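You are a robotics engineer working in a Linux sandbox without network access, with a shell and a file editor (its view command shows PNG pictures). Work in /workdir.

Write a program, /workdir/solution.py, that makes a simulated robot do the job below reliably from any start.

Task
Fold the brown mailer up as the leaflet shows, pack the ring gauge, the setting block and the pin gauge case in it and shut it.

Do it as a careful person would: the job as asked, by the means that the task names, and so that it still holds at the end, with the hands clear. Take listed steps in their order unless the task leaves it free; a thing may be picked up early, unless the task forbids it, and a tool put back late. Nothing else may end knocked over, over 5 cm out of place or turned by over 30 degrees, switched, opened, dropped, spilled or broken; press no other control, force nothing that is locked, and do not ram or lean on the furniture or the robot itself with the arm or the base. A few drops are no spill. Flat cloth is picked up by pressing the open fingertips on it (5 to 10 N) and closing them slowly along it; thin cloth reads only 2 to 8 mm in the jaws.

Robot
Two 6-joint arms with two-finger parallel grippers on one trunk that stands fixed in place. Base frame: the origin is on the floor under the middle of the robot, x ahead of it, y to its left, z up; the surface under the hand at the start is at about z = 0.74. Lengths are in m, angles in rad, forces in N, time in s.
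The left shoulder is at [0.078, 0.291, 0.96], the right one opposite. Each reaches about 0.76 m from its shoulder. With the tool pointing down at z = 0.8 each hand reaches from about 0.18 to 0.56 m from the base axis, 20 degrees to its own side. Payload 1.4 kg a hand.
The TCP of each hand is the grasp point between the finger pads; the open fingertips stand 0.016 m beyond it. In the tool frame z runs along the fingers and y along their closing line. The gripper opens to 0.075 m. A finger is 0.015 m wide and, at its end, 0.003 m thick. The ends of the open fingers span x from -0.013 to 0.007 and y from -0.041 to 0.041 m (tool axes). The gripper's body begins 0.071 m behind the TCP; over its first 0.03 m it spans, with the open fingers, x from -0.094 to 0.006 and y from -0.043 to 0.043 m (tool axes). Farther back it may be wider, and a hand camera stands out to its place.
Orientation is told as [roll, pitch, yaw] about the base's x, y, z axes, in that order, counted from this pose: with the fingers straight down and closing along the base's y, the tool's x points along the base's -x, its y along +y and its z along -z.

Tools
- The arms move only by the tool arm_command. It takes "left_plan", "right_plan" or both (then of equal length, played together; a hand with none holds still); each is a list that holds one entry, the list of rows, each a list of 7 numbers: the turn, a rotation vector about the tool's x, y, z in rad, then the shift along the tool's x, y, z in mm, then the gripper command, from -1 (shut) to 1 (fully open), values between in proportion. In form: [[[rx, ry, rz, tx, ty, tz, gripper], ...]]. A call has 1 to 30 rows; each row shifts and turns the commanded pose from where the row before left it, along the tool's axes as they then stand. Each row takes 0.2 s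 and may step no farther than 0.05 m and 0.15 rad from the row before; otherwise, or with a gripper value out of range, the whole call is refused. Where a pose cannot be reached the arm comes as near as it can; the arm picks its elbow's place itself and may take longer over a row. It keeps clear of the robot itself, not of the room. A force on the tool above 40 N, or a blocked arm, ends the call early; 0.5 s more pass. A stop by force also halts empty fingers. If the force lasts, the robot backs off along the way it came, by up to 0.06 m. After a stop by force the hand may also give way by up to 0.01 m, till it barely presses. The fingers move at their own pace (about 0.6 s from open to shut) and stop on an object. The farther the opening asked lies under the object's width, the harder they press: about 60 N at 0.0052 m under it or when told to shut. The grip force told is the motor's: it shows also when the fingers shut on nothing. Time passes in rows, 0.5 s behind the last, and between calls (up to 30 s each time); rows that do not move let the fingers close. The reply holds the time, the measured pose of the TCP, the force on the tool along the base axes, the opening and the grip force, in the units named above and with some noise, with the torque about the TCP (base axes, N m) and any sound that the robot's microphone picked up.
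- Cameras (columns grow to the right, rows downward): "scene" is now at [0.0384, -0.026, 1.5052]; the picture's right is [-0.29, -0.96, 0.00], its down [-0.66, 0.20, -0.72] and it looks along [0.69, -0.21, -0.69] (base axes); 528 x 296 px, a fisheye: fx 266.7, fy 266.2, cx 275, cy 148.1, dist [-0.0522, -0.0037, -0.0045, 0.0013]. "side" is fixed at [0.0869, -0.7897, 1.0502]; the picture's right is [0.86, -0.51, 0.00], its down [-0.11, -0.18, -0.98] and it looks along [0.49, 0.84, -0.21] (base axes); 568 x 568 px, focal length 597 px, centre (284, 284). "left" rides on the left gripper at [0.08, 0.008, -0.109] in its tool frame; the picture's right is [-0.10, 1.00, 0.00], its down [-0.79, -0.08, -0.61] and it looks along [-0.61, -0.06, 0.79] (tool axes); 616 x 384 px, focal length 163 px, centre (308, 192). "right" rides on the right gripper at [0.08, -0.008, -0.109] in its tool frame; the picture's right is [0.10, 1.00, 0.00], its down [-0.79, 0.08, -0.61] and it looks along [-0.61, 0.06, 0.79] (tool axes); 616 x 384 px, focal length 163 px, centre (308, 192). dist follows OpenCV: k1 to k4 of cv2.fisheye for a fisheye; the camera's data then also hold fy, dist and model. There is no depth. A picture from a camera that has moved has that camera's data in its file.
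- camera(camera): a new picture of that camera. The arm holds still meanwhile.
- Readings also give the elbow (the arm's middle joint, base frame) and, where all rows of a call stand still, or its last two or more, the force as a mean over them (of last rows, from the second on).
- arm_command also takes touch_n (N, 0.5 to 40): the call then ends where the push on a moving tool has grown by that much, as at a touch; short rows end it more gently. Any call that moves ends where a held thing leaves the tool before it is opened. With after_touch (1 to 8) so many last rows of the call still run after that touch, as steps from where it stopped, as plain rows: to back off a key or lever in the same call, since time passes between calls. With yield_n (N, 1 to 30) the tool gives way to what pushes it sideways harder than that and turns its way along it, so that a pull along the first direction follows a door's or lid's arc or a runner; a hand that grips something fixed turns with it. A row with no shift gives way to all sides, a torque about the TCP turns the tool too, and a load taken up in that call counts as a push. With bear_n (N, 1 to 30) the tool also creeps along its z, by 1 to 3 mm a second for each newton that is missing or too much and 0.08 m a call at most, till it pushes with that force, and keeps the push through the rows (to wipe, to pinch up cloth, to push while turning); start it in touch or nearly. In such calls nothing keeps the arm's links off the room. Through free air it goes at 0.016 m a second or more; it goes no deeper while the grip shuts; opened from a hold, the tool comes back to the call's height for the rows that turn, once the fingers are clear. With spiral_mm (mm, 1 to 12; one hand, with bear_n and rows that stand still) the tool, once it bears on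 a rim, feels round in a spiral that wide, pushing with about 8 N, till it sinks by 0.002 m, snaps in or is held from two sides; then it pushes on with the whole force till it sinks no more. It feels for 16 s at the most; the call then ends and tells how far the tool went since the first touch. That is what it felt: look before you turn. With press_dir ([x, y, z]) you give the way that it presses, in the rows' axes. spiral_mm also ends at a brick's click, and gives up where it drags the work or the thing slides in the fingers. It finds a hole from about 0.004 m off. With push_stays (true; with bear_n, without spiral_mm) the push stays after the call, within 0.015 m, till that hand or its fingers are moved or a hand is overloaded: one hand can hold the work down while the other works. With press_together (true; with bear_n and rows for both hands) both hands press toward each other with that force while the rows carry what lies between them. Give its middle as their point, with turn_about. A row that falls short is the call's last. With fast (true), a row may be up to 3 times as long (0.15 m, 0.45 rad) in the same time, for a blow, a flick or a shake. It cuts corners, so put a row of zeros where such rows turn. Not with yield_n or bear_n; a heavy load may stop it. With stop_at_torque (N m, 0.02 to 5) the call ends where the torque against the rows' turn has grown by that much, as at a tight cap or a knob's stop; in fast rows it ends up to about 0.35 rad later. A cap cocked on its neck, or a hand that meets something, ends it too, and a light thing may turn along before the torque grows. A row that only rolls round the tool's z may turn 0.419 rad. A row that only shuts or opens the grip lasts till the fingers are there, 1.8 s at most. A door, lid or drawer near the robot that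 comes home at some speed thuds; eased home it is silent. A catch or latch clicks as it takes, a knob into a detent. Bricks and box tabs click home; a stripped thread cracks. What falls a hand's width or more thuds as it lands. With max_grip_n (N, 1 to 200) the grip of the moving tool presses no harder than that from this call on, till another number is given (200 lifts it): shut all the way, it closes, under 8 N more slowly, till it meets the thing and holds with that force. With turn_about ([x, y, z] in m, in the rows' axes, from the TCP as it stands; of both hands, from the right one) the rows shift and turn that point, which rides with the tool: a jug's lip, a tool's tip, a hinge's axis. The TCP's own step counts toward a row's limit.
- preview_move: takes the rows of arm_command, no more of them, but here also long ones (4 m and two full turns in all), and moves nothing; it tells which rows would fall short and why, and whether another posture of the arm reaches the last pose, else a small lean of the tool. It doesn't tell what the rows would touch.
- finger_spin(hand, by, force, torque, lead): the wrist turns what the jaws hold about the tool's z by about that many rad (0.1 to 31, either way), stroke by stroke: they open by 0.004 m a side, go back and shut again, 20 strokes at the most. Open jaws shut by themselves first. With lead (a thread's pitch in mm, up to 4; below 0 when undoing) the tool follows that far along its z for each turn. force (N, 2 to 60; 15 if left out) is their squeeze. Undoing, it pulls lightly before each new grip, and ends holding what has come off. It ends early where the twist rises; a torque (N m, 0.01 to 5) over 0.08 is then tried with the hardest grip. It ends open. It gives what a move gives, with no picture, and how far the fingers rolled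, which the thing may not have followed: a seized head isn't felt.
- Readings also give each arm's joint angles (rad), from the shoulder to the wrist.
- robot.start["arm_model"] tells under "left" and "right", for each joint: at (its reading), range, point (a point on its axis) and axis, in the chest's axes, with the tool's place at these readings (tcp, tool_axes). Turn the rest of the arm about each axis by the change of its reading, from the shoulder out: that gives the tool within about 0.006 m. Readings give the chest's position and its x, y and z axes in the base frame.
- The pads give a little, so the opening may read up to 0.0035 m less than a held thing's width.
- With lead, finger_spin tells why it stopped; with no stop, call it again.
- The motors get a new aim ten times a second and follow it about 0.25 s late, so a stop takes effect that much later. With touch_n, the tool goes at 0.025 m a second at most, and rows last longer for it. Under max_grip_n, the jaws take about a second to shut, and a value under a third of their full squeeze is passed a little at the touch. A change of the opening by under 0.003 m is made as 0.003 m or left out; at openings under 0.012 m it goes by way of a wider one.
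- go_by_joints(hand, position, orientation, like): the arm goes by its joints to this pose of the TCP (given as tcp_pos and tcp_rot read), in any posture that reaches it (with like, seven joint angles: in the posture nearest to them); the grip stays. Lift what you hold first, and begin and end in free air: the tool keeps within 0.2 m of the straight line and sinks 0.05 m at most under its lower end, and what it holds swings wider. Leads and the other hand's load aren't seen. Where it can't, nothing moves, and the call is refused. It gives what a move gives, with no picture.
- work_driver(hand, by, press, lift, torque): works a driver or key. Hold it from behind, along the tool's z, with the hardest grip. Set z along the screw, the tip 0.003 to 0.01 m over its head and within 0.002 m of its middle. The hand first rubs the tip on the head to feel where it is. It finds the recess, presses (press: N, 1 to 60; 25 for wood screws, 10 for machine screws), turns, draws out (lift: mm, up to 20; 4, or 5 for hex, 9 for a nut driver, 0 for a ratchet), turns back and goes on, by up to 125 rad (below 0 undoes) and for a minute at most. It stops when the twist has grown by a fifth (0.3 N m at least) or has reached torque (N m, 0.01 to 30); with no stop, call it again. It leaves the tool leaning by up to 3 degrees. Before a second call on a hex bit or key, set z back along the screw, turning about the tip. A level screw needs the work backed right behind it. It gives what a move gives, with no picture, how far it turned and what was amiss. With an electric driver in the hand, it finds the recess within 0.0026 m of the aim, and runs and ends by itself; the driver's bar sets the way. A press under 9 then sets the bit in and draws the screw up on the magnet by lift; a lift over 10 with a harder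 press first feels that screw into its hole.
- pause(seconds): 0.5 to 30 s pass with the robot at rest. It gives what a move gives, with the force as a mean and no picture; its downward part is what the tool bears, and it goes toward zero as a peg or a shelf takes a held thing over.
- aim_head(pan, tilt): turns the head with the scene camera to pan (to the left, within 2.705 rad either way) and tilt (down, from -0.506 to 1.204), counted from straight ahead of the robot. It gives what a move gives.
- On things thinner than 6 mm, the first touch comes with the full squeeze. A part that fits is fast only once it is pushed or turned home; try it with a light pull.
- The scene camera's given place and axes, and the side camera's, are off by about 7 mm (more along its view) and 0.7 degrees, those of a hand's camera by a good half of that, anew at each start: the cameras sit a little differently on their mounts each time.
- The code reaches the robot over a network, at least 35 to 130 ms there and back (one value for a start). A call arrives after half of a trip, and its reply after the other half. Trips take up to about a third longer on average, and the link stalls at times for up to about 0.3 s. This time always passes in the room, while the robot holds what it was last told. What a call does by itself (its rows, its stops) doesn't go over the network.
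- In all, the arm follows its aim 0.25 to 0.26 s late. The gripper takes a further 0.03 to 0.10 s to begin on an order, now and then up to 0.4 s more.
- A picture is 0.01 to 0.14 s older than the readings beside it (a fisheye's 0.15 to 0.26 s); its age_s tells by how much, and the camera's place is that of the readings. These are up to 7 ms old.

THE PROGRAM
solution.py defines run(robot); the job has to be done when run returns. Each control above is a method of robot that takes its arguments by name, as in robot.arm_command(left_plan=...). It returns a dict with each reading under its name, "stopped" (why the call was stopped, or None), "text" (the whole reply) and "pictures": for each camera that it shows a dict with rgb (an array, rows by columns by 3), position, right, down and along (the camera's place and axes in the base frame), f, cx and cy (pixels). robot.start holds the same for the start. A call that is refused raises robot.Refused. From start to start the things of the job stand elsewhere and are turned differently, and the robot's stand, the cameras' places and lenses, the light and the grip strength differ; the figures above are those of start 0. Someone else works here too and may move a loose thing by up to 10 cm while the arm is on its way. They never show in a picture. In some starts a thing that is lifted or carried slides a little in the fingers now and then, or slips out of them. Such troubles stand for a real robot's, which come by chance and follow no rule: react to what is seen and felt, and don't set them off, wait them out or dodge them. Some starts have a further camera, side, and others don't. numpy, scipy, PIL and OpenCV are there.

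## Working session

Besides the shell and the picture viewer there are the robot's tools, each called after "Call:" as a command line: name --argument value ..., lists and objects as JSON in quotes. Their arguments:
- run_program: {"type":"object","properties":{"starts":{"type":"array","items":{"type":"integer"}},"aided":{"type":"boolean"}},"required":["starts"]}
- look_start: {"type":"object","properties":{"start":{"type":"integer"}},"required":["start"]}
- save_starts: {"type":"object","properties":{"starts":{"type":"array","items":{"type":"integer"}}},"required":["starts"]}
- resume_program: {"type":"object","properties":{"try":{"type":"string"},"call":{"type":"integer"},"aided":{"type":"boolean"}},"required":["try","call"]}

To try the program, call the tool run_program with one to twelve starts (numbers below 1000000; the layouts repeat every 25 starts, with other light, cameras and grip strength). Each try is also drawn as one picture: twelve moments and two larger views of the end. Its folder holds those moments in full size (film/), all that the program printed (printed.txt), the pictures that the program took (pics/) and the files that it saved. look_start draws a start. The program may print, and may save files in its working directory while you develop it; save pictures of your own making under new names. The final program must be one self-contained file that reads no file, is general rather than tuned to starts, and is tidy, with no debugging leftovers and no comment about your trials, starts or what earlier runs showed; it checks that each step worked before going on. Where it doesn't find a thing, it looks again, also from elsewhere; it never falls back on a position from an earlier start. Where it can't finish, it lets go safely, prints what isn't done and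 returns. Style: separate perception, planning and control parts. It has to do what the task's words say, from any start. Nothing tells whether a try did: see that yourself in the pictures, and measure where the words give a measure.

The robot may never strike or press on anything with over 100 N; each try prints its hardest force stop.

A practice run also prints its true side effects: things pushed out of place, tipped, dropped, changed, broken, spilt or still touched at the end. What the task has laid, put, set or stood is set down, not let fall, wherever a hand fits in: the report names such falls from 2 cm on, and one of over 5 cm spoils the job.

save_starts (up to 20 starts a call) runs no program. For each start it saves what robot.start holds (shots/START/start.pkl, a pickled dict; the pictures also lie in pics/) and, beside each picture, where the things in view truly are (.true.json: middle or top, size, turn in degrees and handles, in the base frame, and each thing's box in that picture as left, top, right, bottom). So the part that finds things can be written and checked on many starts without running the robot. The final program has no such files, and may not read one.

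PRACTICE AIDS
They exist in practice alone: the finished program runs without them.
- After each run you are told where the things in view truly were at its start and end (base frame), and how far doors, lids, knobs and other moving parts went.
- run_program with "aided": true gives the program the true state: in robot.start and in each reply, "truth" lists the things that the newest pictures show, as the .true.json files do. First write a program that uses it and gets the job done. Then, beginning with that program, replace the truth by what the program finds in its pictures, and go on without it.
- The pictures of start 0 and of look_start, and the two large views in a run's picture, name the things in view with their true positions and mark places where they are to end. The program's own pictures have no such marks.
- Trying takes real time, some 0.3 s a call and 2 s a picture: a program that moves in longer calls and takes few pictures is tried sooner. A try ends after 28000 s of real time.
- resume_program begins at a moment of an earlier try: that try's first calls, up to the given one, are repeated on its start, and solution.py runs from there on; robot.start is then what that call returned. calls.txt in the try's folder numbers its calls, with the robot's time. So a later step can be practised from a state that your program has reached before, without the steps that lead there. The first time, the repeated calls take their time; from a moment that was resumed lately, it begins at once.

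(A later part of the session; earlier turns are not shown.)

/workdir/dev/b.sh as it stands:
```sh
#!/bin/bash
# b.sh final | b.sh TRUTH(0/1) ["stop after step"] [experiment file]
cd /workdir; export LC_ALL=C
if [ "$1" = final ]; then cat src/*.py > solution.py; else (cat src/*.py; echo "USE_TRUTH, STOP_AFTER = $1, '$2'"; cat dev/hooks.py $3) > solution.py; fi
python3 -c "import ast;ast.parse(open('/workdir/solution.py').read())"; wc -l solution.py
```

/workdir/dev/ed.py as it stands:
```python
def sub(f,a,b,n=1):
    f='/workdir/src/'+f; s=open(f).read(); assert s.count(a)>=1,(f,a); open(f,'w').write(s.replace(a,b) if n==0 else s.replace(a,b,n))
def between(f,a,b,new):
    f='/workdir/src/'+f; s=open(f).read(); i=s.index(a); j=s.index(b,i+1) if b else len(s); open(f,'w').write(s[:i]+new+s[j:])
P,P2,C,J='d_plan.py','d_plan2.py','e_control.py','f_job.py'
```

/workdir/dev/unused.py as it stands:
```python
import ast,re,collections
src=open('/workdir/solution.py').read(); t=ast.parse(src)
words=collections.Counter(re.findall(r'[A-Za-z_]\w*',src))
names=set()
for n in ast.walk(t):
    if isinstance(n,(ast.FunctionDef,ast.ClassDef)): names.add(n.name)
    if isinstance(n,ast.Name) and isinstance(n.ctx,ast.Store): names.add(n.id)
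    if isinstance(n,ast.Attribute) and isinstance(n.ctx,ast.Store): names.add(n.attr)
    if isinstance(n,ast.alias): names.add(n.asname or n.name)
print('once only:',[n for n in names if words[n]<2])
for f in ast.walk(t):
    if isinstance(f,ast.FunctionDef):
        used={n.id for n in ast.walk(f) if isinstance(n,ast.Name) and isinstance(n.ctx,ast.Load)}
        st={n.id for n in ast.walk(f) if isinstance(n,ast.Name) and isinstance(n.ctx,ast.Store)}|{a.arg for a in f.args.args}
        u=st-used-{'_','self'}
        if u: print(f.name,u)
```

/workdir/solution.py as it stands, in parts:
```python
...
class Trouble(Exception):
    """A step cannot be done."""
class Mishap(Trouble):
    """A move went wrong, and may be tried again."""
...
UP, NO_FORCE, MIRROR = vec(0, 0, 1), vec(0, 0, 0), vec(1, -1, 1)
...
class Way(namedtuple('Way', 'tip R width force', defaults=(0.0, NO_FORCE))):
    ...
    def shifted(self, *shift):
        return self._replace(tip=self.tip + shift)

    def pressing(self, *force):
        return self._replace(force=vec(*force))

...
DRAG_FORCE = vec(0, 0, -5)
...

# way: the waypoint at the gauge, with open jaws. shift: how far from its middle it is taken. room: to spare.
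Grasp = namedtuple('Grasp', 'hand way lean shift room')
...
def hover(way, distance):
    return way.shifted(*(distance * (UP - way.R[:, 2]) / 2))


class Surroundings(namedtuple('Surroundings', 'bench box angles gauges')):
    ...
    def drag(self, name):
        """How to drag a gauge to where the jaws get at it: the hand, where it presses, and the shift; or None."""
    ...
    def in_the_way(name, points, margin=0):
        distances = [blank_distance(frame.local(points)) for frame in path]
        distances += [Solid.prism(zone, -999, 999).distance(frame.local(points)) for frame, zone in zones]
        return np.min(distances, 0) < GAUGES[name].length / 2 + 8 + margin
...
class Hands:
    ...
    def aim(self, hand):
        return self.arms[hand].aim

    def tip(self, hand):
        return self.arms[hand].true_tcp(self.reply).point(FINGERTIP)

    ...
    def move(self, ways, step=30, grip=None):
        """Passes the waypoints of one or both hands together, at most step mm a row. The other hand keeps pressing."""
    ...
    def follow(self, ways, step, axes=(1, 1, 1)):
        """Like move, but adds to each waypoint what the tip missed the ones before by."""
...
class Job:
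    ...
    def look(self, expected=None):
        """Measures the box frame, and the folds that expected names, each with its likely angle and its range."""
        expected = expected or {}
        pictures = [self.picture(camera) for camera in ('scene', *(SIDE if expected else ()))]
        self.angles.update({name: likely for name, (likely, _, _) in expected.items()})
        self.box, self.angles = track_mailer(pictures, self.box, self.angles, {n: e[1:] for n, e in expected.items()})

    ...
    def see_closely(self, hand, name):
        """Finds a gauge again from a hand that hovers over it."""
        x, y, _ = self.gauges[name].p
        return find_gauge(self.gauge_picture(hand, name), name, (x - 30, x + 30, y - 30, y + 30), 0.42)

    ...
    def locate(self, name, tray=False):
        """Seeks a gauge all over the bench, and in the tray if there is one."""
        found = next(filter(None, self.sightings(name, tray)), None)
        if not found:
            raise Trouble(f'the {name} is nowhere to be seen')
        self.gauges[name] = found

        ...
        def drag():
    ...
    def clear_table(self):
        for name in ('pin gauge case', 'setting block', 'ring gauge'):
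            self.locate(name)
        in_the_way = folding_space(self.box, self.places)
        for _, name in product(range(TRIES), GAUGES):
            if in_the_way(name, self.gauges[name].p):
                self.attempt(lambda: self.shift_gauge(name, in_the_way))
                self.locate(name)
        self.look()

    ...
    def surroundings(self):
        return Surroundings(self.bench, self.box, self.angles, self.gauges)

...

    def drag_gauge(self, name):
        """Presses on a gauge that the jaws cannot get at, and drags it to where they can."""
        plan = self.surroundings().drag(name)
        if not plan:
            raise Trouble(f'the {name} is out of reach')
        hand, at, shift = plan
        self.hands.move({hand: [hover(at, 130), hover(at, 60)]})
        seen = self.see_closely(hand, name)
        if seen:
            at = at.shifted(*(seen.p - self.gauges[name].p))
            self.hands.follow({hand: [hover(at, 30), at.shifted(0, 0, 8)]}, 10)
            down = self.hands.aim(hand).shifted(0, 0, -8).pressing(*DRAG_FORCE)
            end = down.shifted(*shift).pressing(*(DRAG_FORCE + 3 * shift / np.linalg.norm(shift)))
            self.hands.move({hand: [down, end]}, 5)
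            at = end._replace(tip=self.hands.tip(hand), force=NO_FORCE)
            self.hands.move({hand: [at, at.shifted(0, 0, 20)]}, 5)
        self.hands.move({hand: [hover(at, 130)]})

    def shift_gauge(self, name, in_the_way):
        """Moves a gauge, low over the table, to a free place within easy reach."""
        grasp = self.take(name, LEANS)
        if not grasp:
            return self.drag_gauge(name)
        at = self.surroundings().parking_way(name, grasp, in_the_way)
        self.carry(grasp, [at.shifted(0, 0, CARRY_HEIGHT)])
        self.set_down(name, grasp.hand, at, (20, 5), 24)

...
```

```bash
cd /workdir; PYTHONPATH=dev python3 - <<'EOF'
from ed import *
between(J, '    def drag_gauge(self, name):', '    def shift_gauge(', '''    def drag_gauge(self, name):
        """Presses on a gauge that the jaws cannot get at, and drags it to where they can."""
        plan = self.surroundings().drag(name)
        if not plan:
            raise Mishap(f'the {name} is out of reach')
        hand, at, shift = plan
        self.hands.move({hand: [hover(at, 130), hover(at, 60)]})
        seen = self.see_closely(hand, name) or self.gauges[name]
        at = at.shifted(*(seen.p - self.gauges[name].p))
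        self.hands.follow({hand: [hover(at, 30), at.shifted(0, 0, 8)]}, 10)
        down = self.hands.aim(hand).shifted(0, 0, -8).pressing(*DRAG_FORCE)
        end = down.shifted(*shift).pressing(*(DRAG_FORCE + 3 * shift / np.linalg.norm(shift)))
        self.hands.move({hand: [down, end]}, 5)
        resting = end._replace(tip=self.hands.tip(hand), force=NO_FORCE)
        self.hands.move({hand: [resting, resting.shifted(0, 0, 20)]}, 5)
        self.hands.move({hand: [hover(resting, 130)]})

''')
sub(J, '''                self.locate(name)
        self.look()
''', '''                self.locate(name)
        if any(in_the_way(name, frame.p) for name, frame in self.gauges.items()):
            raise Trouble('a gauge still lies in the way')
        self.look()
''')
sub(P2, '''# way: the waypoint at the gauge, with open jaws. shift: how far from its middle it is taken. room: to spare.''',
'''# way is the waypoint at the gauge, with open jaws; shift is how far from its middle the gauge is taken;
# room is what the arm has to spare there.''')
EOF
dev/b.sh final; python3 dev/unused.py; awk 'length>120{print FILENAME": "FNR": "length}' src/*.py; cp solution.py dev/final_132.py; (cd dev; timeout 500 python3 dry2.py 2>&1 | grep -v "^== layout" | head -30)
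```

```text
2151 solution.py
once only: ['run']
card_evidence {'light'}
  1 park [10] l(109 361 265) r(-152 -278 265) : wall l -27@0(-92 57 -55)
  75 pack ring [5] l(0 47 11) : Lt l -2@4(7 51 -53); Li l -2@4(7 51 -53)
   take pin  (248 -304 59) None
  86 pack ring [5] l(0 47 11) : Lt l -2@4(7 51 -53); Li l -2@4(7 51 -53)
   take ring (352 368 -105) None
  74 pack ring [5] l(0 47 11) : Lt l -2@4(7 51 -53); Li l -2@4(7 51 -53)
  71 pack ring [5] l(0 47 11) : Lt l -2@4(7 51 -53); Li l -2@4(7 51 -53)
  45 pack ring [10] l(-57 452 64) : beam l -0@9(97 -20 -115)
  59 pack ring [5] l(0 47 11) : Lt l -2@4(7 51 -53); Li l -2@4(7 51 -53)
  1 park [10] l(184 471 265) r(-12 -190 265) : wall l -117@0(-92 57 -55)
  73 pack ring [5] l(0 47 11) : Lt l -2@4(7 51 -53); Li l -2@4(7 51 -53)
  78 pack pin  [11] r(-115 -415 64) : beam r -15@10(80 -5 -116)
  79 pack pin  [3] r(-110 -413 36) : beam r -15@0(80 -5 -116)
  80 pack pin  [3] r(-104 -411 13) : beam r -15@0(80 -5 -116)
  81 pack pin  [1] r(-104 -411 7) : beam r -15@0(68 -2 -126)
  82 pack pin  [9] r(-104 -411 19) : beam r -15@0(68 -2 -126)
  83 pack pin  [2] r(-104 -411 37) : beam r -15@0(80 -5 -116)
  84 pack pin  [1] r(-104 -411 37) : beam r -15@0(80 -5 -116)
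  85 pack pin  [30] r(0 -65 105) : beam r -15@0(80 -5 -126)
  1 park [10] l(-120 303 265) r(39 -369 265) : wall l -3@0(-92 57 -55)
  60 pack ring [5] l(0 47 11) : Lt l -2@4(7 51 -53); Li l -2@4(7 51 -53)
  59 pack ring [5] l(0 47 11) : Lt l -2@4(7 51 -53); Li l -2@4(7 51 -53)
  1 park [10] l(-39 322 265) r(208 -323 265) : wall l -5@0(-92 57 -55)
  73 pack ring [5] l(0 47 11) : Lt l -2@4(7 51 -53); Li l -2@4(7 51 -53)
  72 pack ring [5] l(0 47 11) : Lt l -2@4(7 51 -53); Li l -2@4(7 51 -53)
  73 pack ring [5] l(0 47 11) : Lt l -2@4(7 51 -53); Li l -2@4(7 51 -53)
   take pin  (-90 -409 144) None
  1 park [10] l(176 445 265) r(63 -235 265) : wall l -59@0(-92 57 -55)
  74 pack ring [5] l(0 47 11) : Lt l -2@4(7 51 -53); Li l -2@4(7 51 -53)
  61 pack ring [5] l(0 47 11) : Lt l -2@4(7 51 -53); Li l -2@4(7 51 -53)
```

Call:
run_program --starts '[112,113,114,115,116,117,118,119,120,121,122,123]'

```text
start 112: the program ran to its end; ended at 1021 s after 470 calls; force stops 0; side effects: none; picture: runs/132_start112/film.png
truly, at the start (base frame, m): brown mailer middle [0.433, 0.038, 0.741], turned -91.0 degrees; ring gauge middle [0.609, 0.238, 0.748], turned 157.0 degrees; brown mailer inside top [0.437, 0.038, 0.743], turned -91.0 degrees; setting block middle [0.329, 0.373, 0.748], turned 63.0 degrees; pin gauge case middle [0.402, -0.363, 0.748], turned -133.0 degrees; brown mailer right front ear middle [0.333, -0.087, 0.741], turned to -0.0 degrees (shut 90.0, open 0.0); brown mailer front wall middle [0.335, 0.04, 0.741], turned to 0.0 degrees (shut 90.0, open 0.0); brown mailer right outer wall middle [0.43, -0.102, 0.741], turned to -0.0 degrees (shut 90.0, open 0.0); brown mailer right wall top middle [0.429, -0.142, 0.741], turned to 0.0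 degrees (shut 90.0, open 0.0); brown mailer left front ear middle [0.339, 0.168, 0.741], turned to -0.0 degrees (shut 90.0, open 0.0); brown mailer right inner wall middle [0.428, -0.181, 0.741], turned to 0.0 degrees (shut 90.0, open 0.0); brown mailer left wall top middle [0.437, 0.218, 0.741], turned to 0.0 degrees (shut 90.0, open 0.0); brown mailer left inner wall middle [0.438, 0.257, 0.741], turned to 0.0 degrees (shut 90.0, open 0.0); brown mailer left outer wall middle [0.436, 0.178, 0.741], turned to 0.0 degrees (shut 90.0, open 0.0); brown mailer right back ear middle [0.526, -0.092, 0.741], turned to 0.0 degrees (shut 90.0, open 0.0); brown mailer back wall middle [0.531, 0.036, 0.741], turned to -0.0 degrees (shut 90.0, open 0.0)
truly, at the end (base frame, m): brown mailer middle [0.389, 0.004, 0.741], turned -89.0 degrees; ring gauge middle [0.383, 0.053, 0.751], turned 162.0 degrees; brown mailer inside top [0.393, 0.004, 0.743], turned -89.0 degrees; pin gauge case middle [0.386, -0.045, 0.751], turned -177.0 degrees; brown mailer left wall top middle [0.387, 0.104, 0.814], turned to 90.8 degrees (shut 90.0, open 0.0); brown mailer right wall top middle [0.391, -0.096, 0.814], turned to 90.8 degrees (shut 90.0, open 0.0); brown mailer left outer wall middle [0.387, 0.108, 0.778], turned to 89.6 degrees (shut 90.0, open 0.0); brown mailer right outer wall middle [0.391, -0.099, 0.778], turned to 89.6 degrees (shut 90.0, open 0.0); brown mailer left inner wall middle [0.387, 0.1, 0.778], turned to 88.6 degrees (shut 90.0, open 0.0); brown mailer left lid wing middle [0.389, 0.096, 0.785], turned to 89.2 degrees (shut 90.0, open 0.0); brown mailer left back ear middle [0.421, 0.105, 0.776], turned to 89.6 degrees (shut 90.0, open 0.0); brown mailer right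 front ear middle [0.357, -0.097, 0.777], turned to 89.6 degrees (shut 90.0, open 0.0); brown mailer right inner wall middle [0.391, -0.092, 0.778], turned to 88.6 degrees (shut 90.0, open 0.0); brown mailer right back ear middle [0.424, -0.095, 0.776], turned to 89.6 degrees (shut 90.0, open 0.0); brown mailer right lid wing middle [0.392, -0.084, 0.785], turned to 98.2 degrees (shut 90.0, open 0.0); brown mailer lid middle [0.39, 0.004, 0.812], turned to 91.5 degrees (shut 90.0, open 0.0)
truly, parts that move: brown mailer right front ear turns from 90 (shut) to 0 (open) degrees: -0 at the start, -19.1 to 172 on the way, 89.6 at the end; brown mailer front wall turns from 90 (shut) to 0 (open) degrees: 0 at the start, 0 to 144.8 on the way, 89.4 at the end; brown mailer right outer wall turns from 90 (shut) to 0 (open) degrees: -0 at the start, -4.8 to 90.4 on the way, 89.6 at the end; brown mailer right wall top turns from 90 (shut) to 0 (open) degrees: 0 at the start, -0.9 to 93.7 on the way, 90.8 at the end; brown mailer left front ear turns from 90 (shut) to 0 (open) degrees: -0 at the start, -19.1 to 172 on the way, 89.5 at the end; brown mailer right inner wall turns from 90 (shut) to 0 (open) degrees: 0 at the start, 0 to 122.9 on the way, 88.6 at the end; brown mailer left wall top turns from 90 (shut) to 0 (open) degrees: 0 at the start, -0.7 to 94.9 on the way, 90.8 at the end; brown mailer left inner wall turns from 90 (shut) to 0 (open) degrees: 0 at the start, 0 to 122.2 on the way, 88.6 at the end
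The mailer is folded, packed and shut.

start 113: the program ran to its end; ended at 1083 s after 511 calls; force stops 0; side effects: none; picture: runs/132_start113/film.png
truly, at the start (base frame, m): brown mailer middle [0.347, -0.122, 0.741], turned -59.0 degrees; ring gauge middle [0.39, 0.222, 0.748], turned 10.0 degrees; brown mailer inside top [0.35, -0.12, 0.743], turned -59.0 degrees; setting block middle [0.577, 0.155, 0.748], turned -33.0 degrees; pin gauge case middle [0.523, -0.357, 0.748], turned 54.0 degrees; brown mailer left back ear middle [0.364, 0.037, 0.741], turned to 0.0 degrees (shut 90.0, open 0.0); brown mailer left wall top middle [0.255, 0.032, 0.741], turned to 0.0 degrees (shut 90.0, open 0.0); brown mailer left inner wall middle [0.235, 0.066, 0.741], turned to 0.0 degrees (shut 90.0, open 0.0); brown mailer left outer wall middle [0.275, -0.002, 0.741], turned to -0.0 degrees (shut 90.0, open 0.0); brown mailer left lid wing middle [0.453, 0.08, 0.741], turned to 0.0 degrees (shut 90.0, open 0.0); brown mailer front wall middle [0.263, -0.172, 0.741], turned to 0.0 degrees (shut 90.0, open 0.0); brown mailer back wall middle [0.431, -0.072, 0.741], turned to -0.0 degrees (shut 90.0, open 0.0); brown mailer left front ear middle [0.198, -0.062, 0.741], turned to -0.0 degrees (shut 90.0, open 0.0); brown mailer right front ear middle [0.329, -0.281, 0.741], turned to -0.0 degrees (shut 90.0, open 0.0); brown mailer lid middle [0.514, -0.023, 0.741], turned to -0.0 degrees (shut 90.0, open 0.0); brown mailer right outer wall middle [0.418, -0.242, 0.741], turned to -0.0 degrees (shut 90.0, open 0.0)
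truly, at the end (base frame, m): brown mailer middle [0.377, -0.02, 0.741], turned -88.0 degrees; ring gauge middle [0.372, 0.028, 0.751], turned 18.0 degrees; brown mailer inside top [0.381, -0.02, 0.743], turned -88.0 degrees; setting block middle [0.367, -0.023, 0.751], turned 1.0 degrees; pin gauge case middle [0.375, -0.069, 0.751], turned 2.0 degrees; brown mailer right wall top middle [0.381, -0.12, 0.814], turned to 91.0 degrees (shut 90.0, open 0.0); brown mailer left wall top middle [0.373, 0.08, 0.814], turned to 92.5 degrees (shut 90.0, open 0.0); brown mailer right outer wall middle [0.381, -0.123, 0.778], turned to 89.6 degrees (shut 90.0, open 0.0); brown mailer left outer wall middle [0.373, 0.084, 0.778], turned to 89.6 degrees (shut 90.0, open 0.0); brown mailer right front ear middle [0.346, -0.121, 0.777], turned to 89.6 degrees (shut 90.0, open 0.0); brown mailer right inner wall middle [0.38, -0.116, 0.778], turned to 88.4 degrees (shut 90.0, open 0.0); brown mailer right back ear middle [0.414, -0.119, 0.776], turned to 89.6 degrees (shut 90.0, open 0.0); brown mailer left lid wing middle [0.375, 0.073, 0.785], turned to 89.2 degrees (shut 90.0, open 0.0); brown mailer left inner wall middle [0.374, 0.076, 0.778], turned to 86.9 degrees (shut 90.0, open 0.0); brown mailer right lid wing middle [0.382, -0.108, 0.785], turned to 98.2 degrees (shut 90.0, open 0.0); brown mailer left back ear middle [0.407, 0.081, 0.776], turned to 89.6 degrees (shut 90.0, open 0.0)
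truly, parts that move: brown mailer left back ear turns from 90 (shut) to 0 (open) degrees: 0 at the start, -27.8 to 172 on the way, 89.6 at the end; brown mailer left wall top turns from 90 (shut) to 0 (open) degrees: 0 at the start, -0.8 to 94.9 on the way, 92.5 at the end; brown mailer left inner wall turns from 90 (shut) to 0 (open) degrees: 0 at the start, 0 to 109.8 on the way, 86.9 at the end; brown mailer left outer wall turns from 90 (shut) to 0 (open) degrees: -0 at the start, -0 to 90.3 on the way, 89.6 at the end; brown mailer left lid wing turns from 90 (shut) to 0 (open) degrees: 0 at the start, -39.2 to 172 on the way, 89.2 at the end; brown mailer front wall turns from 90 (shut) to 0 (open) degrees: 0 at the start, 0 to 143.9 on the way, 89.4 at the end; brown mailer back wall turns from 90 (shut) to 0 (open) degrees: -0 at the start, -0 to 147.8 on the way, 90.7 at the end; brown mailer left front ear turns from 90 (shut) to 0 (open) degrees: -0 at the start, -17 to 172 on the way, 89.5 at the end
The mailer is folded, packed and shut.

start 114: the program ran to its end; ended at 1127 s after 513 calls; force stops 0; side effects: none; picture: runs/132_start114/film.png
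truly, at the start (base frame, m): brown mailer middle [0.433, 0.025, 0.741], turned -96.0 degrees; ring gauge middle [0.622, 0.319, 0.748], turned 59.0 degrees; brown mailer inside top [0.437, 0.024, 0.743], turned -96.0 degrees; setting block middle [0.663, 0.247, 0.748], turned -171.0 degrees; pin gauge case middle [0.735, -0.171, 0.748], turned 7.0 degrees; brown mailer right front ear middle [0.323, -0.091, 0.741], turned to -0.0 degrees (shut 90.0, open 0.0); brown mailer right outer wall middle [0.417, -0.114, 0.741], turned to -0.0 degrees (shut 90.0, open 0.0); brown mailer right wall top middle [0.413, -0.154, 0.741], turned to 0.0 degrees (shut 90.0, open 0.0); brown mailer front wall middle [0.336, 0.036, 0.741], turned to 0.0 degrees (shut 90.0, open 0.0); brown mailer right inner wall middle [0.409, -0.193, 0.741], turned to 0.0 degrees (shut 90.0, open 0.0); brown mailer left front ear middle [0.351, 0.162, 0.741], turned to -0.0 degrees (shut 90.0, open 0.0); brown mailer right back ear middle [0.515, -0.113, 0.741], turned to 0.0 degrees (shut 90.0, open 0.0); brown mailer left wall top middle [0.453, 0.204, 0.741], turned to 0.0 degrees (shut 90.0, open 0.0); brown mailer left inner wall middle [0.457, 0.243, 0.741], turned to 0.0 degrees (shut 90.0, open 0.0); brown mailer left outer wall middle [0.449, 0.164, 0.741], turned to 0.0 degrees (shut 90.0, open 0.0); brown mailer back wall middle [0.531, 0.014, 0.741], turned to -0.0 degrees (shut 90.0, open 0.0)
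truly, at the end (base frame, m): brown mailer middle [0.388, 0.005, 0.741], turned -87.0 degrees; ring gauge middle [0.379, 0.055, 0.751], turned 62.0 degrees; brown mailer inside top [0.392, 0.005, 0.743], turned -87.0 degrees; setting block middle [0.383, 0.002, 0.751], turned -176.0 degrees; pin gauge case middle [0.389, -0.048, 0.751], turned 5.0 degrees; brown mailer left wall top middle [0.382, 0.105, 0.814], turned to 92.5 degrees (shut 90.0, open 0.0); brown mailer right wall top middle [0.394, -0.095, 0.814], turned to 91.6 degrees (shut 90.0, open 0.0); brown mailer left outer wall middle [0.382, 0.108, 0.778], turned to 89.6 degrees (shut 90.0, open 0.0); brown mailer right outer wall middle [0.394, -0.098, 0.778], turned to 89.6 degrees (shut 90.0, open 0.0); brown mailer right front ear middle [0.36, -0.097, 0.777], turned to 89.6 degrees (shut 90.0, open 0.0); brown mailer left inner wall middle [0.382, 0.101, 0.778], turned to 86.9 degrees (shut 90.0, open 0.0); brown mailer left lid wing middle [0.384, 0.097, 0.785], turned to 89.2 degrees (shut 90.0, open 0.0); brown mailer left front ear middle [0.348, 0.103, 0.777], turned to 89.6 degrees (shut 90.0, open 0.0); brown mailer left back ear middle [0.415, 0.107, 0.776], turned to 89.6 degrees (shut 90.0, open 0.0); brown mailer right inner wall middle [0.394, -0.091, 0.778], turned to 87.9 degrees (shut 90.0, open 0.0); brown mailer right back ear middle [0.427, -0.093, 0.776], turned to 89.6 degrees (shut 90.0, open 0.0)
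truly, parts that move: brown mailer right front ear turns from 90 (shut) to 0 (open) degrees: -0 at the start, -17.6 to 172 on the way, 89.6 at the end; brown mailer right outer wall turns from 90 (shut) to 0 (open) degrees: -0 at the start, -5.9 to 90.3 on the way, 89.6 at the end; brown mailer right wall top turns from 90 (shut) to 0 (open) degrees: 0 at the start, -1.1 to 99.7 on the way, 91.6 at the end; brown mailer front wall turns from 90 (shut) to 0 (open) degrees: 0 at the start, 0 to 144.2 on the way, 89.4 at the end; brown mailer right inner wall turns from 90 (shut) to 0 (open) degrees: 0 at the start, 0 to 108.2 on the way, 87.9 at the end; brown mailer left front ear turns from 90 (shut) to 0 (open) degrees: -0 at the start, -17.6 to 172 on the way, 89.6 at the end; brown mailer right back ear turns from 90 (shut) to 0 (open) degrees: 0 at the start, -27.2 to 172 on the way, 89.6 at the end; brown mailer left wall top turns from 90 (shut) to 0 (open) degrees: 0 at the start, -0.7 to 94.9 on the way, 92.5 at the end
The mailer is folded, packed and shut.

start 115: the program ran to its end; ended at 1047 s after 486 calls; force stops 0; side effects: none; picture: runs/132_start115/film.png
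truly, at the start (base frame, m): brown mailer middle [0.351, -0.077, 0.741], turned -97.0 degrees; ring gauge middle [0.504, 0.277, 0.748], turned -145.0 degrees; brown mailer inside top [0.355, -0.078, 0.743], turned -97.0 degrees; setting block middle [0.526, 0.12, 0.748], turned 124.0 degrees; pin gauge case middle [0.555, -0.375, 0.748], turned 104.0 degrees; brown mailer left wall top middle [0.374, 0.101, 0.741], turned to 0.0 degrees (shut 90.0, open 0.0); brown mailer left inner wall middle [0.379, 0.14, 0.741], turned to 0.0 degrees (shut 90.0, open 0.0); brown mailer left front ear middle [0.272, 0.062, 0.741], turned to -0.0 degrees (shut 90.0, open 0.0); brown mailer left outer wall middle [0.369, 0.062, 0.741], turned to 0.0 degrees (shut 90.0, open 0.0); brown mailer right front ear middle [0.239, -0.191, 0.741], turned to -0.0 degrees (shut 90.0, open 0.0); brown mailer right outer wall middle [0.333, -0.216, 0.741], turned to -0.0 degrees (shut 90.0, open 0.0); brown mailer front wall middle [0.254, -0.065, 0.741], turned to 0.0 degrees (shut 90.0, open 0.0); brown mailer left back ear middle [0.464, 0.037, 0.741], turned to 0.0 degrees (shut 90.0, open 0.0); brown mailer right wall top middle [0.328, -0.256, 0.741], turned to 0.0 degrees (shut 90.0, open 0.0); brown mailer right back ear middle [0.431, -0.216, 0.741], turned to 0.0 degrees (shut 90.0, open 0.0); brown mailer right inner wall middle [0.323, -0.295, 0.741], turned to 0.0 degrees (shut 90.0, open 0.0)
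truly, at the end (base frame, m): brown mailer middle [0.401, -0.008, 0.741], turned -89.0 degrees; ring gauge middle [0.399, 0.04, 0.751], turned -134.0 degrees; brown mailer inside top [0.405, -0.007, 0.743], turned -89.0 degrees; setting block middle [0.405, -0.01, 0.751], turned 180.0 degrees; pin gauge case middle [0.398, -0.058, 0.751], turned -177.0 degrees; brown mailer left wall top middle [0.399, 0.093, 0.814], turned to 92.0 degrees (shut 90.0, open 0.0); brown mailer right wall top middle [0.403, -0.108, 0.814], turned to 92.0 degrees (shut 90.0, open 0.0); brown mailer left outer wall middle [0.399, 0.096, 0.778], turned to 89.6 degrees (shut 90.0, open 0.0); brown mailer right outer wall middle [0.403, -0.111, 0.778], turned to 89.6 degrees (shut 90.0, open 0.0); brown mailer left inner wall middle [0.399, 0.089, 0.778], turned to 87.5 degrees (shut 90.0, open 0.0); brown mailer left lid wing middle [0.4, 0.085, 0.785], turned to 89.3 degrees (shut 90.0, open 0.0); brown mailer left back ear middle [0.432, 0.093, 0.776], turned to 89.6 degrees (shut 90.0, open 0.0); brown mailer right inner wall middle [0.403, -0.104, 0.778], turned to 87.5 degrees (shut 90.0, open 0.0); brown mailer right back ear middle [0.436, -0.107, 0.776], turned to 89.6 degrees (shut 90.0, open 0.0); brown mailer right lid wing middle [0.404, -0.095, 0.785], turned to 98.7 degrees (shut 90.0, open 0.0); brown mailer lid middle [0.401, -0.008, 0.812], turned to 91.5 degrees (shut 90.0, open 0.0)
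truly, parts that move: brown mailer left wall top turns from 90 (shut) to 0 (open) degrees: 0 at the start, -0.7 to 94.9 on the way, 92 at the end; brown mailer left inner wall turns from 90 (shut) to 0 (open) degrees: 0 at the start, 0 to 124.2 on the way, 87.5 at the end; brown mailer left front ear turns from 90 (shut) to 0 (open) degrees: -0 at the start, -17 to 172 on the way, 89.5 at the end; brown mailer left outer wall turns from 90 (shut) to 0 (open) degrees: 0 at the start, 0 to 90.4 on the way, 89.6 at the end; brown mailer right front ear turns from 90 (shut) to 0 (open) degrees: -0 at the start, -17 to 172 on the way, 89.5 at the end; brown mailer right outer wall turns from 90 (shut) to 0 (open) degrees: -0 at the start, -6.4 to 90.3 on the way, 89.6 at the end; brown mailer front wall turns from 90 (shut) to 0 (open) degrees: 0 at the start, 0 to 144 on the way, 89.4 at the end; brown mailer left back ear turns from 90 (shut) to 0 (open) degrees: 0 at the start, -25.2 to 172 on the way, 89.6 at the end
The mailer is folded, packed and shut.

start 116: the program ran to its end; ended at 1070 s after 511 calls; force stops 0; side effects: none; picture: runs/132_start116/film.png
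truly, at the start (base frame, m): brown mailer middle [0.319, -0.098, 0.741], turned -83.0 degrees; ring gauge middle [0.524, 0.288, 0.748], turned 7.0 degrees; brown mailer inside top [0.323, -0.097, 0.743], turned -83.0 degrees; setting block middle [0.594, 0.107, 0.748], turned 158.0 degrees; pin gauge case middle [0.521, -0.351, 0.748], turned -48.0 degrees; brown mailer left wall top middle [0.297, 0.081, 0.741], turned to 0.0 degrees (shut 90.0, open 0.0); brown mailer left inner wall middle [0.292, 0.12, 0.741], turned to 0.0 degrees (shut 90.0, open 0.0); brown mailer left outer wall middle [0.302, 0.041, 0.741], turned to 0.0 degrees (shut 90.0, open 0.0); brown mailer right outer wall middle [0.336, -0.237, 0.741], turned to -0.0 degrees (shut 90.0, open 0.0); brown mailer right back ear middle [0.431, -0.213, 0.741], turned to 0.0 degrees (shut 90.0, open 0.0); brown mailer right wall top middle [0.341, -0.276, 0.741], turned to 0.0 degrees (shut 90.0, open 0.0); brown mailer left back ear middle [0.399, 0.041, 0.741], turned to 0.0 degrees (shut 90.0, open 0.0); brown mailer back wall middle [0.416, -0.086, 0.741], turned to -0.0 degrees (shut 90.0, open 0.0); brown mailer right front ear middle [0.239, -0.236, 0.741], turned to -0.0 degrees (shut 90.0, open 0.0); brown mailer left front ear middle [0.207, 0.017, 0.741], turned to -0.0 degrees (shut 90.0, open 0.0); brown mailer right inner wall middle [0.346, -0.315, 0.741], turned to 0.0 degrees (shut 90.0, open 0.0)
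truly, at the end (base frame, m): brown mailer middle [0.382, -0.01, 0.741], turned -89.0 degrees; ring gauge middle [0.373, 0.037, 0.751], turned 15.0 degrees; brown mailer inside top [0.386, -0.01, 0.743], turned -89.0 degrees; setting block middle [0.377, -0.014, 0.751], turned -178.0 degrees; pin gauge case middle [0.376, -0.06, 0.751], turned 1.0 degrees; brown mailer left wall top middle [0.38, 0.09, 0.814], turned to 91.8 degrees (shut 90.0, open 0.0); brown mailer right wall top middle [0.383, -0.11, 0.815], turned to 88.9 degrees (shut 90.0, open 0.0); brown mailer left outer wall middle [0.38, 0.094, 0.778], turned to 89.6 degrees (shut 90.0, open 0.0); brown mailer right outer wall middle [0.383, -0.113, 0.778], turned to 89.6 degrees (shut 90.0, open 0.0); brown mailer left front ear middle [0.346, 0.09, 0.777], turned to 89.6 degrees (shut 90.0, open 0.0); brown mailer left inner wall middle [0.38, 0.087, 0.778], turned to 87.7 degrees (shut 90.0, open 0.0); brown mailer left lid wing middle [0.382, 0.083, 0.785], turned to 89.3 degrees (shut 90.0, open 0.0); brown mailer right front ear middle [0.349, -0.11, 0.777], turned to 89.6 degrees (shut 90.0, open 0.0); brown mailer right inner wall middle [0.383, -0.106, 0.779], turned to 90.5 degrees (shut 90.0, open 0.0); brown mailer left back ear middle [0.414, 0.091, 0.776], turned to 89.6 degrees (shut 90.0, open 0.0); brown mailer right back ear middle [0.416, -0.11, 0.776], turned to 89.6 degrees (shut 90.0, open 0.0)
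truly, parts that move: brown mailer left wall top turns from 90 (shut) to 0 (open) degrees: 0 at the start, -0.7 to 94.6 on the way, 91.8 at the end; brown mailer left inner wall turns from 90 (shut) to 0 (open) degrees: 0 at the start, 0 to 112 on the way, 87.7 at the end; brown mailer left outer wall turns from 90 (shut) to 0 (open) degrees: 0 at the start, 0 to 90.3 on the way, 89.6 at the end; brown mailer right outer wall turns from 90 (shut) to 0 (open) degrees: -0 at the start, -6.5 to 90.4 on the way, 89.6 at the end; brown mailer right back ear turns from 90 (shut) to 0 (open) degrees: 0 at the start, -25.8 to 172 on the way, 89.6 at the end; brown mailer right wall top turns from 90 (shut) to 0 (open) degrees: 0 at the start, -1 to 92.7 on the way, 88.9 at the end; brown mailer left back ear turns from 90 (shut) to 0 (open) degrees: 0 at the start, -25.8 to 172 on the way, 89.6 at the end; brown mailer back wall turns from 90 (shut) to 0 (open) degrees: -0 at the start, -0 to 146.9 on the way, 90.7 at the end
The mailer is folded, packed and shut.

start 117: the program ran to its end; ended at 1037 s after 506 calls; force stops 0; side effects: none; picture: runs/132_start117/film.png
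truly, at the start (base frame, m): brown mailer middle [0.283, -0.013, 0.741], turned -114.0 degrees; ring gauge middle [0.468, 0.212, 0.748], turned 99.0 degrees; brown mailer inside top [0.286, -0.015, 0.743], turned -114.0 degrees; setting block middle [0.477, 0.145, 0.748], turned 6.0 degrees; pin gauge case middle [0.487, -0.472, 0.748], turned 177.0 degrees; brown mailer right back ear middle [0.318, -0.169, 0.741], turned to 0.0 degrees (shut 90.0, open 0.0); brown mailer right outer wall middle [0.225, -0.141, 0.741], turned to -0.0 degrees (shut 90.0, open 0.0); brown mailer right wall top middle [0.209, -0.177, 0.741], turned to 0.0 degrees (shut 90.0, open 0.0); brown mailer right inner wall middle [0.193, -0.213, 0.741], turned to 0.0 degrees (shut 90.0, open 0.0); brown mailer right lid wing middle [0.411, -0.202, 0.741], turned to 0.0 degrees (shut 90.0, open 0.0); brown mailer back wall middle [0.372, -0.054, 0.741], turned to -0.0 degrees (shut 90.0, open 0.0); brown mailer right front ear middle [0.142, -0.09, 0.741], turned to -0.0 degrees (shut 90.0, open 0.0); brown mailer lid middle [0.46, -0.093, 0.741], turned to -0.0 degrees (shut 90.0, open 0.0); brown mailer front wall middle [0.193, 0.027, 0.741], turned to 0.0 degrees (shut 90.0, open 0.0); brown mailer tuck flap middle [0.545, -0.131, 0.741], turned to -0.0 degrees (shut 90.0, open 0.0); brown mailer left back ear middle [0.423, 0.063, 0.741], turned to 0.0 degrees (shut 90.0, open 0.0)
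truly, at the end (base frame, m): brown mailer middle [0.381, 0.0, 0.741], turned -86.0 degrees; ring gauge middle [0.375, 0.046, 0.751], turned 115.0 degrees; brown mailer inside top [0.385, 0.0, 0.743], turned -86.0 degrees; setting block middle [0.381, -0.006, 0.751], turned 5.0 degrees; brown mailer right wall top middle [0.388, -0.1, 0.814], turned to 91.7 degrees (shut 90.0, open 0.0); brown mailer left wall top middle [0.375, 0.1, 0.814], turned to 92.3 degrees (shut 90.0, open 0.0); brown mailer right outer wall middle [0.388, -0.103, 0.778], turned to 89.6 degrees (shut 90.0, open 0.0); brown mailer left outer wall middle [0.375, 0.103, 0.778], turned to 89.6 degrees (shut 90.0, open 0.0); brown mailer right front ear middle [0.354, -0.102, 0.777], turned to 89.6 degrees (shut 90.0, open 0.0); brown mailer left inner wall middle [0.375, 0.096, 0.778], turned to 87.1 degrees (shut 90.0, open 0.0); brown mailer left lid wing middle [0.377, 0.092, 0.785], turned to 89.3 degrees (shut 90.0, open 0.0); brown mailer left front ear middle [0.341, 0.098, 0.777], turned to 89.6 degrees (shut 90.0, open 0.0); brown mailer left back ear middle [0.408, 0.102, 0.776], turned to 89.6 degrees (shut 90.0, open 0.0); brown mailer lid middle [0.382, 0.0, 0.812], turned to 91.5 degrees (shut 90.0, open 0.0); brown mailer tuck flap middle [0.323, -0.004, 0.777], turned to 88.1 degrees (shut 90.0, open 0.0); brown mailer front wall middle [0.32, -0.004, 0.778], turned to 89.4 degrees (shut 90.0, open 0.0)
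truly, parts that move: brown mailer right back ear turns from 90 (shut) to 0 (open) degrees: 0 at the start, -27.8 to 172 on the way, 89.5 at the end; brown mailer right outer wall turns from 90 (shut) to 0 (open) degrees: -0 at the start, -5 to 90.3 on the way, 89.6 at the end; brown mailer right wall top turns from 90 (shut) to 0 (open) degrees: 0 at the start, -0.8 to 99.6 on the way, 91.7 at the end; brown mailer right inner wall turns from 90 (shut) to 0 (open) degrees: 0 at the start, 0 to 108 on the way, 87.8 at the end; brown mailer right lid wing turns from 90 (shut) to 0 (open) degrees: 0 at the start, -0.4 to 172 on the way, 98.5 at the end; brown mailer back wall turns from 90 (shut) to 0 (open) degrees: -0 at the start, -0 to 147.8 on the way, 90.7 at the end; brown mailer right front ear turns from 90 (shut) to 0 (open) degrees: -0 at the start, -18 to 172 on the way, 89.6 at the end; brown mailer lid turns from 90 (shut) to 0 (open) degrees: -0 at the start, -46.6 to 91.5 on the way, 91.5 at the end
The mailer is folded, packed and shut.

start 118: the program ran to its end; ended at 1140 s after 528 calls; force stops 0; side effects: none; picture: runs/132_start118/film.png
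truly, at the start (base frame, m): brown mailer middle [0.253, 0.026, 0.741], turned -96.0 degrees; ring gauge middle [0.449, 0.208, 0.748], turned -2.0 degrees; brown mailer inside top [0.257, 0.026, 0.743], turned -96.0 degrees; setting block middle [0.383, 0.268, 0.748], turned 110.0 degrees; pin gauge case middle [0.441, -0.376, 0.748], turned 38.0 degrees; brown mailer right outer wall middle [0.239, -0.113, 0.741], turned to -0.0 degrees (shut 90.0, open 0.0); brown mailer right wall top middle [0.234, -0.153, 0.741], turned to 0.0 degrees (shut 90.0, open 0.0); brown mailer right back ear middle [0.336, -0.111, 0.741], turned to 0.0 degrees (shut 90.0, open 0.0); brown mailer right inner wall middle [0.23, -0.192, 0.741], turned to 0.0 degrees (shut 90.0, open 0.0); brown mailer right front ear middle [0.144, -0.091, 0.741], turned to -0.0 degrees (shut 90.0, open 0.0); brown mailer back wall middle [0.351, 0.016, 0.741], turned to -0.0 degrees (shut 90.0, open 0.0); brown mailer left outer wall middle [0.268, 0.165, 0.741], turned to 0.0 degrees (shut 90.0, open 0.0); brown mailer left wall top middle [0.272, 0.205, 0.741], turned to 0.0 degrees (shut 90.0, open 0.0); brown mailer left back ear middle [0.363, 0.143, 0.741], turned to 0.0 degrees (shut 90.0, open 0.0); brown mailer front wall middle [0.156, 0.036, 0.741], turned to 0.0 degrees (shut 90.0, open 0.0); brown mailer left inner wall middle [0.276, 0.244, 0.741], turned to 0.0 degrees (shut 90.0, open 0.0)
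truly, at the end (base frame, m): brown mailer middle [0.396, -0.007, 0.741], turned -89.0 degrees; ring gauge middle [0.393, 0.042, 0.751], turned 15.0 degrees; setting block middle [0.397, -0.007, 0.751], turned 179.0 degrees; pin gauge case middle [0.39, -0.052, 0.751], turned 1.0 degrees; brown mailer right wall top middle [0.399, -0.107, 0.814], turned to 91.7 degrees (shut 90.0, open 0.0); brown mailer left wall top middle [0.394, 0.093, 0.814], turned to 91.9 degrees (shut 90.0, open 0.0); brown mailer left outer wall middle [0.394, 0.097, 0.778], turned to 89.6 degrees (shut 90.0, open 0.0); brown mailer right outer wall middle [0.399, -0.11, 0.778], turned to 89.6 degrees (shut 90.0, open 0.0); brown mailer left inner wall middle [0.394, 0.089, 0.778], turned to 87.5 degrees (shut 90.0, open 0.0); brown mailer right inner wall middle [0.399, -0.103, 0.778], turned to 87.7 degrees (shut 90.0, open 0.0); brown mailer left lid wing middle [0.396, 0.085, 0.785], turned to 89.2 degrees (shut 90.0, open 0.0); brown mailer left front ear middle [0.36, 0.092, 0.777], turned to 89.6 degrees (shut 90.0, open 0.0); brown mailer left back ear middle [0.427, 0.094, 0.776], turned to 89.6 degrees (shut 90.0, open 0.0); brown mailer right back ear middle [0.432, -0.106, 0.776], turned to 89.6 degrees (shut 90.0, open 0.0); brown mailer lid middle [0.397, -0.007, 0.812], turned to 91.5 degrees (shut 90.0, open 0.0); brown mailer tuck flap middle [0.338, -0.008, 0.777], turned to 88.1 degrees (shut 90.0, open 0.0)
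truly, parts that move: brown mailer right outer wall turns from 90 (shut) to 0 (open) degrees: -0 at the start, -6.2 to 90.3 on the way, 89.6 at the end; brown mailer right wall top turns from 90 (shut) to 0 (open) degrees: 0 at the start, -0.8 to 99.7 on the way, 91.7 at the end; brown mailer right back ear turns from 90 (shut) to 0 (open) degrees: 0 at the start, -25.8 to 172 on the way, 89.6 at the end; brown mailer right inner wall turns from 90 (shut) to 0 (open) degrees: 0 at the start, -0.8 to 107.4 on the way, 87.7 at the end; brown mailer right front ear turns from 90 (shut) to 0 (open) degrees: -0 at the start, -14.6 to 172 on the way, 89.5 at the end; brown mailer back wall turns from 90 (shut) to 0 (open) degrees: -0 at the start, -0 to 146.6 on the way, 90.7 at the end; brown mailer left outer wall turns from 90 (shut) to 0 (open) degrees: 0 at the start, 0 to 90.4 on the way, 89.6 at the end; brown mailer left wall top turns from 90 (shut) to 0 (open) degrees: 0 at the start, -0.6 to 94.6 on the way, 91.9 at the end
Trying again: the ring gauge slipped out of the fingers
The mailer is folded, packed and shut.

start 119: the program ran to its end; ended at 1062 s after 494 calls; force stops 0; side effects: none; picture: runs/132_start119/film.png
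truly, at the start (base frame, m): brown mailer middle [0.288, -0.125, 0.741], turned -94.0 degrees; ring gauge middle [0.483, 0.092, 0.748], turned 23.0 degrees; brown mailer inside top [0.292, -0.125, 0.743], turned -94.0 degrees; setting block middle [0.433, 0.211, 0.748], turned 20.0 degrees; pin gauge case middle [0.445, -0.594, 0.748], turned -13.0 degrees; brown mailer left wall top middle [0.299, 0.055, 0.741], turned to 0.0 degrees (shut 90.0, open 0.0); brown mailer left inner wall middle [0.301, 0.094, 0.741], turned to 0.0 degrees (shut 90.0, open 0.0); brown mailer left outer wall middle [0.296, 0.015, 0.741], turned to 0.0 degrees (shut 90.0, open 0.0); brown mailer right back ear middle [0.376, -0.258, 0.741], turned to 0.0 degrees (shut 90.0, open 0.0); brown mailer left front ear middle [0.199, 0.009, 0.741], turned to -0.0 degrees (shut 90.0, open 0.0); brown mailer right wall top middle [0.276, -0.304, 0.741], turned to 0.0 degrees (shut 90.0, open 0.0); brown mailer right inner wall middle [0.274, -0.343, 0.741], turned to 0.0 degrees (shut 90.0, open 0.0); brown mailer right outer wall middle [0.279, -0.264, 0.741], turned to -0.0 degrees (shut 90.0, open 0.0); brown mailer right lid wing middle [0.474, -0.256, 0.741], turned to 0.0 degrees (shut 90.0, open 0.0); brown mailer left back ear middle [0.392, -0.003, 0.741], turned to 0.0 degrees (shut 90.0, open 0.0); brown mailer back wall middle [0.386, -0.131, 0.741], turned to -0.0 degrees (shut 90.0, open 0.0)
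truly, at the end (base frame, m): brown mailer middle [0.393, -0.07, 0.741], turned -90.0 degrees; ring gauge middle [0.393, -0.022, 0.751], turned 16.0 degrees; brown mailer inside top [0.397, -0.07, 0.743], turned -90.0 degrees; setting block middle [0.397, -0.072, 0.751], turned -2.0 degrees; pin gauge case middle [0.388, -0.117, 0.751], turned 0.0 degrees; brown mailer right wall top middle [0.393, -0.171, 0.814], turned to 92.1 degrees (shut 90.0, open 0.0); brown mailer left wall top middle [0.394, 0.03, 0.814], turned to 92.4 degrees (shut 90.0, open 0.0); brown mailer right outer wall middle [0.393, -0.174, 0.778], turned to 89.6 degrees (shut 90.0, open 0.0); brown mailer right front ear middle [0.358, -0.17, 0.777], turned to 89.6 degrees (shut 90.0, open 0.0); brown mailer left outer wall middle [0.394, 0.033, 0.778], turned to 89.6 degrees (shut 90.0, open 0.0); brown mailer right inner wall middle [0.393, -0.167, 0.778], turned to 87.4 degrees (shut 90.0, open 0.0); brown mailer right lid wing middle [0.394, -0.158, 0.785], turned to 98.3 degrees (shut 90.0, open 0.0); brown mailer right back ear middle [0.426, -0.171, 0.776], turned to 89.6 degrees (shut 90.0, open 0.0); brown mailer left lid wing middle [0.395, 0.022, 0.785], turned to 89.2 degrees (shut 90.0, open 0.0); brown mailer left inner wall middle [0.394, 0.026, 0.778], turned to 87.0 degrees (shut 90.0, open 0.0); brown mailer left back ear middle [0.427, 0.03, 0.776], turned to 89.6 degrees (shut 90.0, open 0.0)
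truly, parts that move: brown mailer left wall top turns from 90 (shut) to 0 (open) degrees: 0 at the start, -0.7 to 94.3 on the way, 92.4 at the end; brown mailer left inner wall turns from 90 (shut) to 0 (open) degrees: 0 at the start, 0 to 124.7 on the way, 87 at the end; brown mailer left outer wall turns from 90 (shut) to 0 (open) degrees: 0 at the start, -0.1 to 90.4 on the way, 89.6 at the end; brown mailer right back ear turns from 90 (shut) to 0 (open) degrees: 0 at the start, -23.8 to 172 on the way, 89.6 at the end; brown mailer left front ear turns from 90 (shut) to 0 (open) degrees: -0 at the start, -17.6 to 172 on the way, 89.6 at the end; brown mailer right wall top turns from 90 (shut) to 0 (open) degrees: 0 at the start, -0.9 to 99.8 on the way, 92.1 at the end; brown mailer right inner wall turns from 90 (shut) to 0 (open) degrees: 0 at the start, 0 to 100 on the way, 87.4 at the end; brown mailer right outer wall turns from 90 (shut) to 0 (open) degrees: -0 at the start, -5.1 to 90.3 on the way, 89.6 at the end
The mailer is folded, packed and shut.

start 120: the program ran to its end; ended at 1019 s after 474 calls; force stops 0; side effects: none; picture: runs/132_start120/film.png
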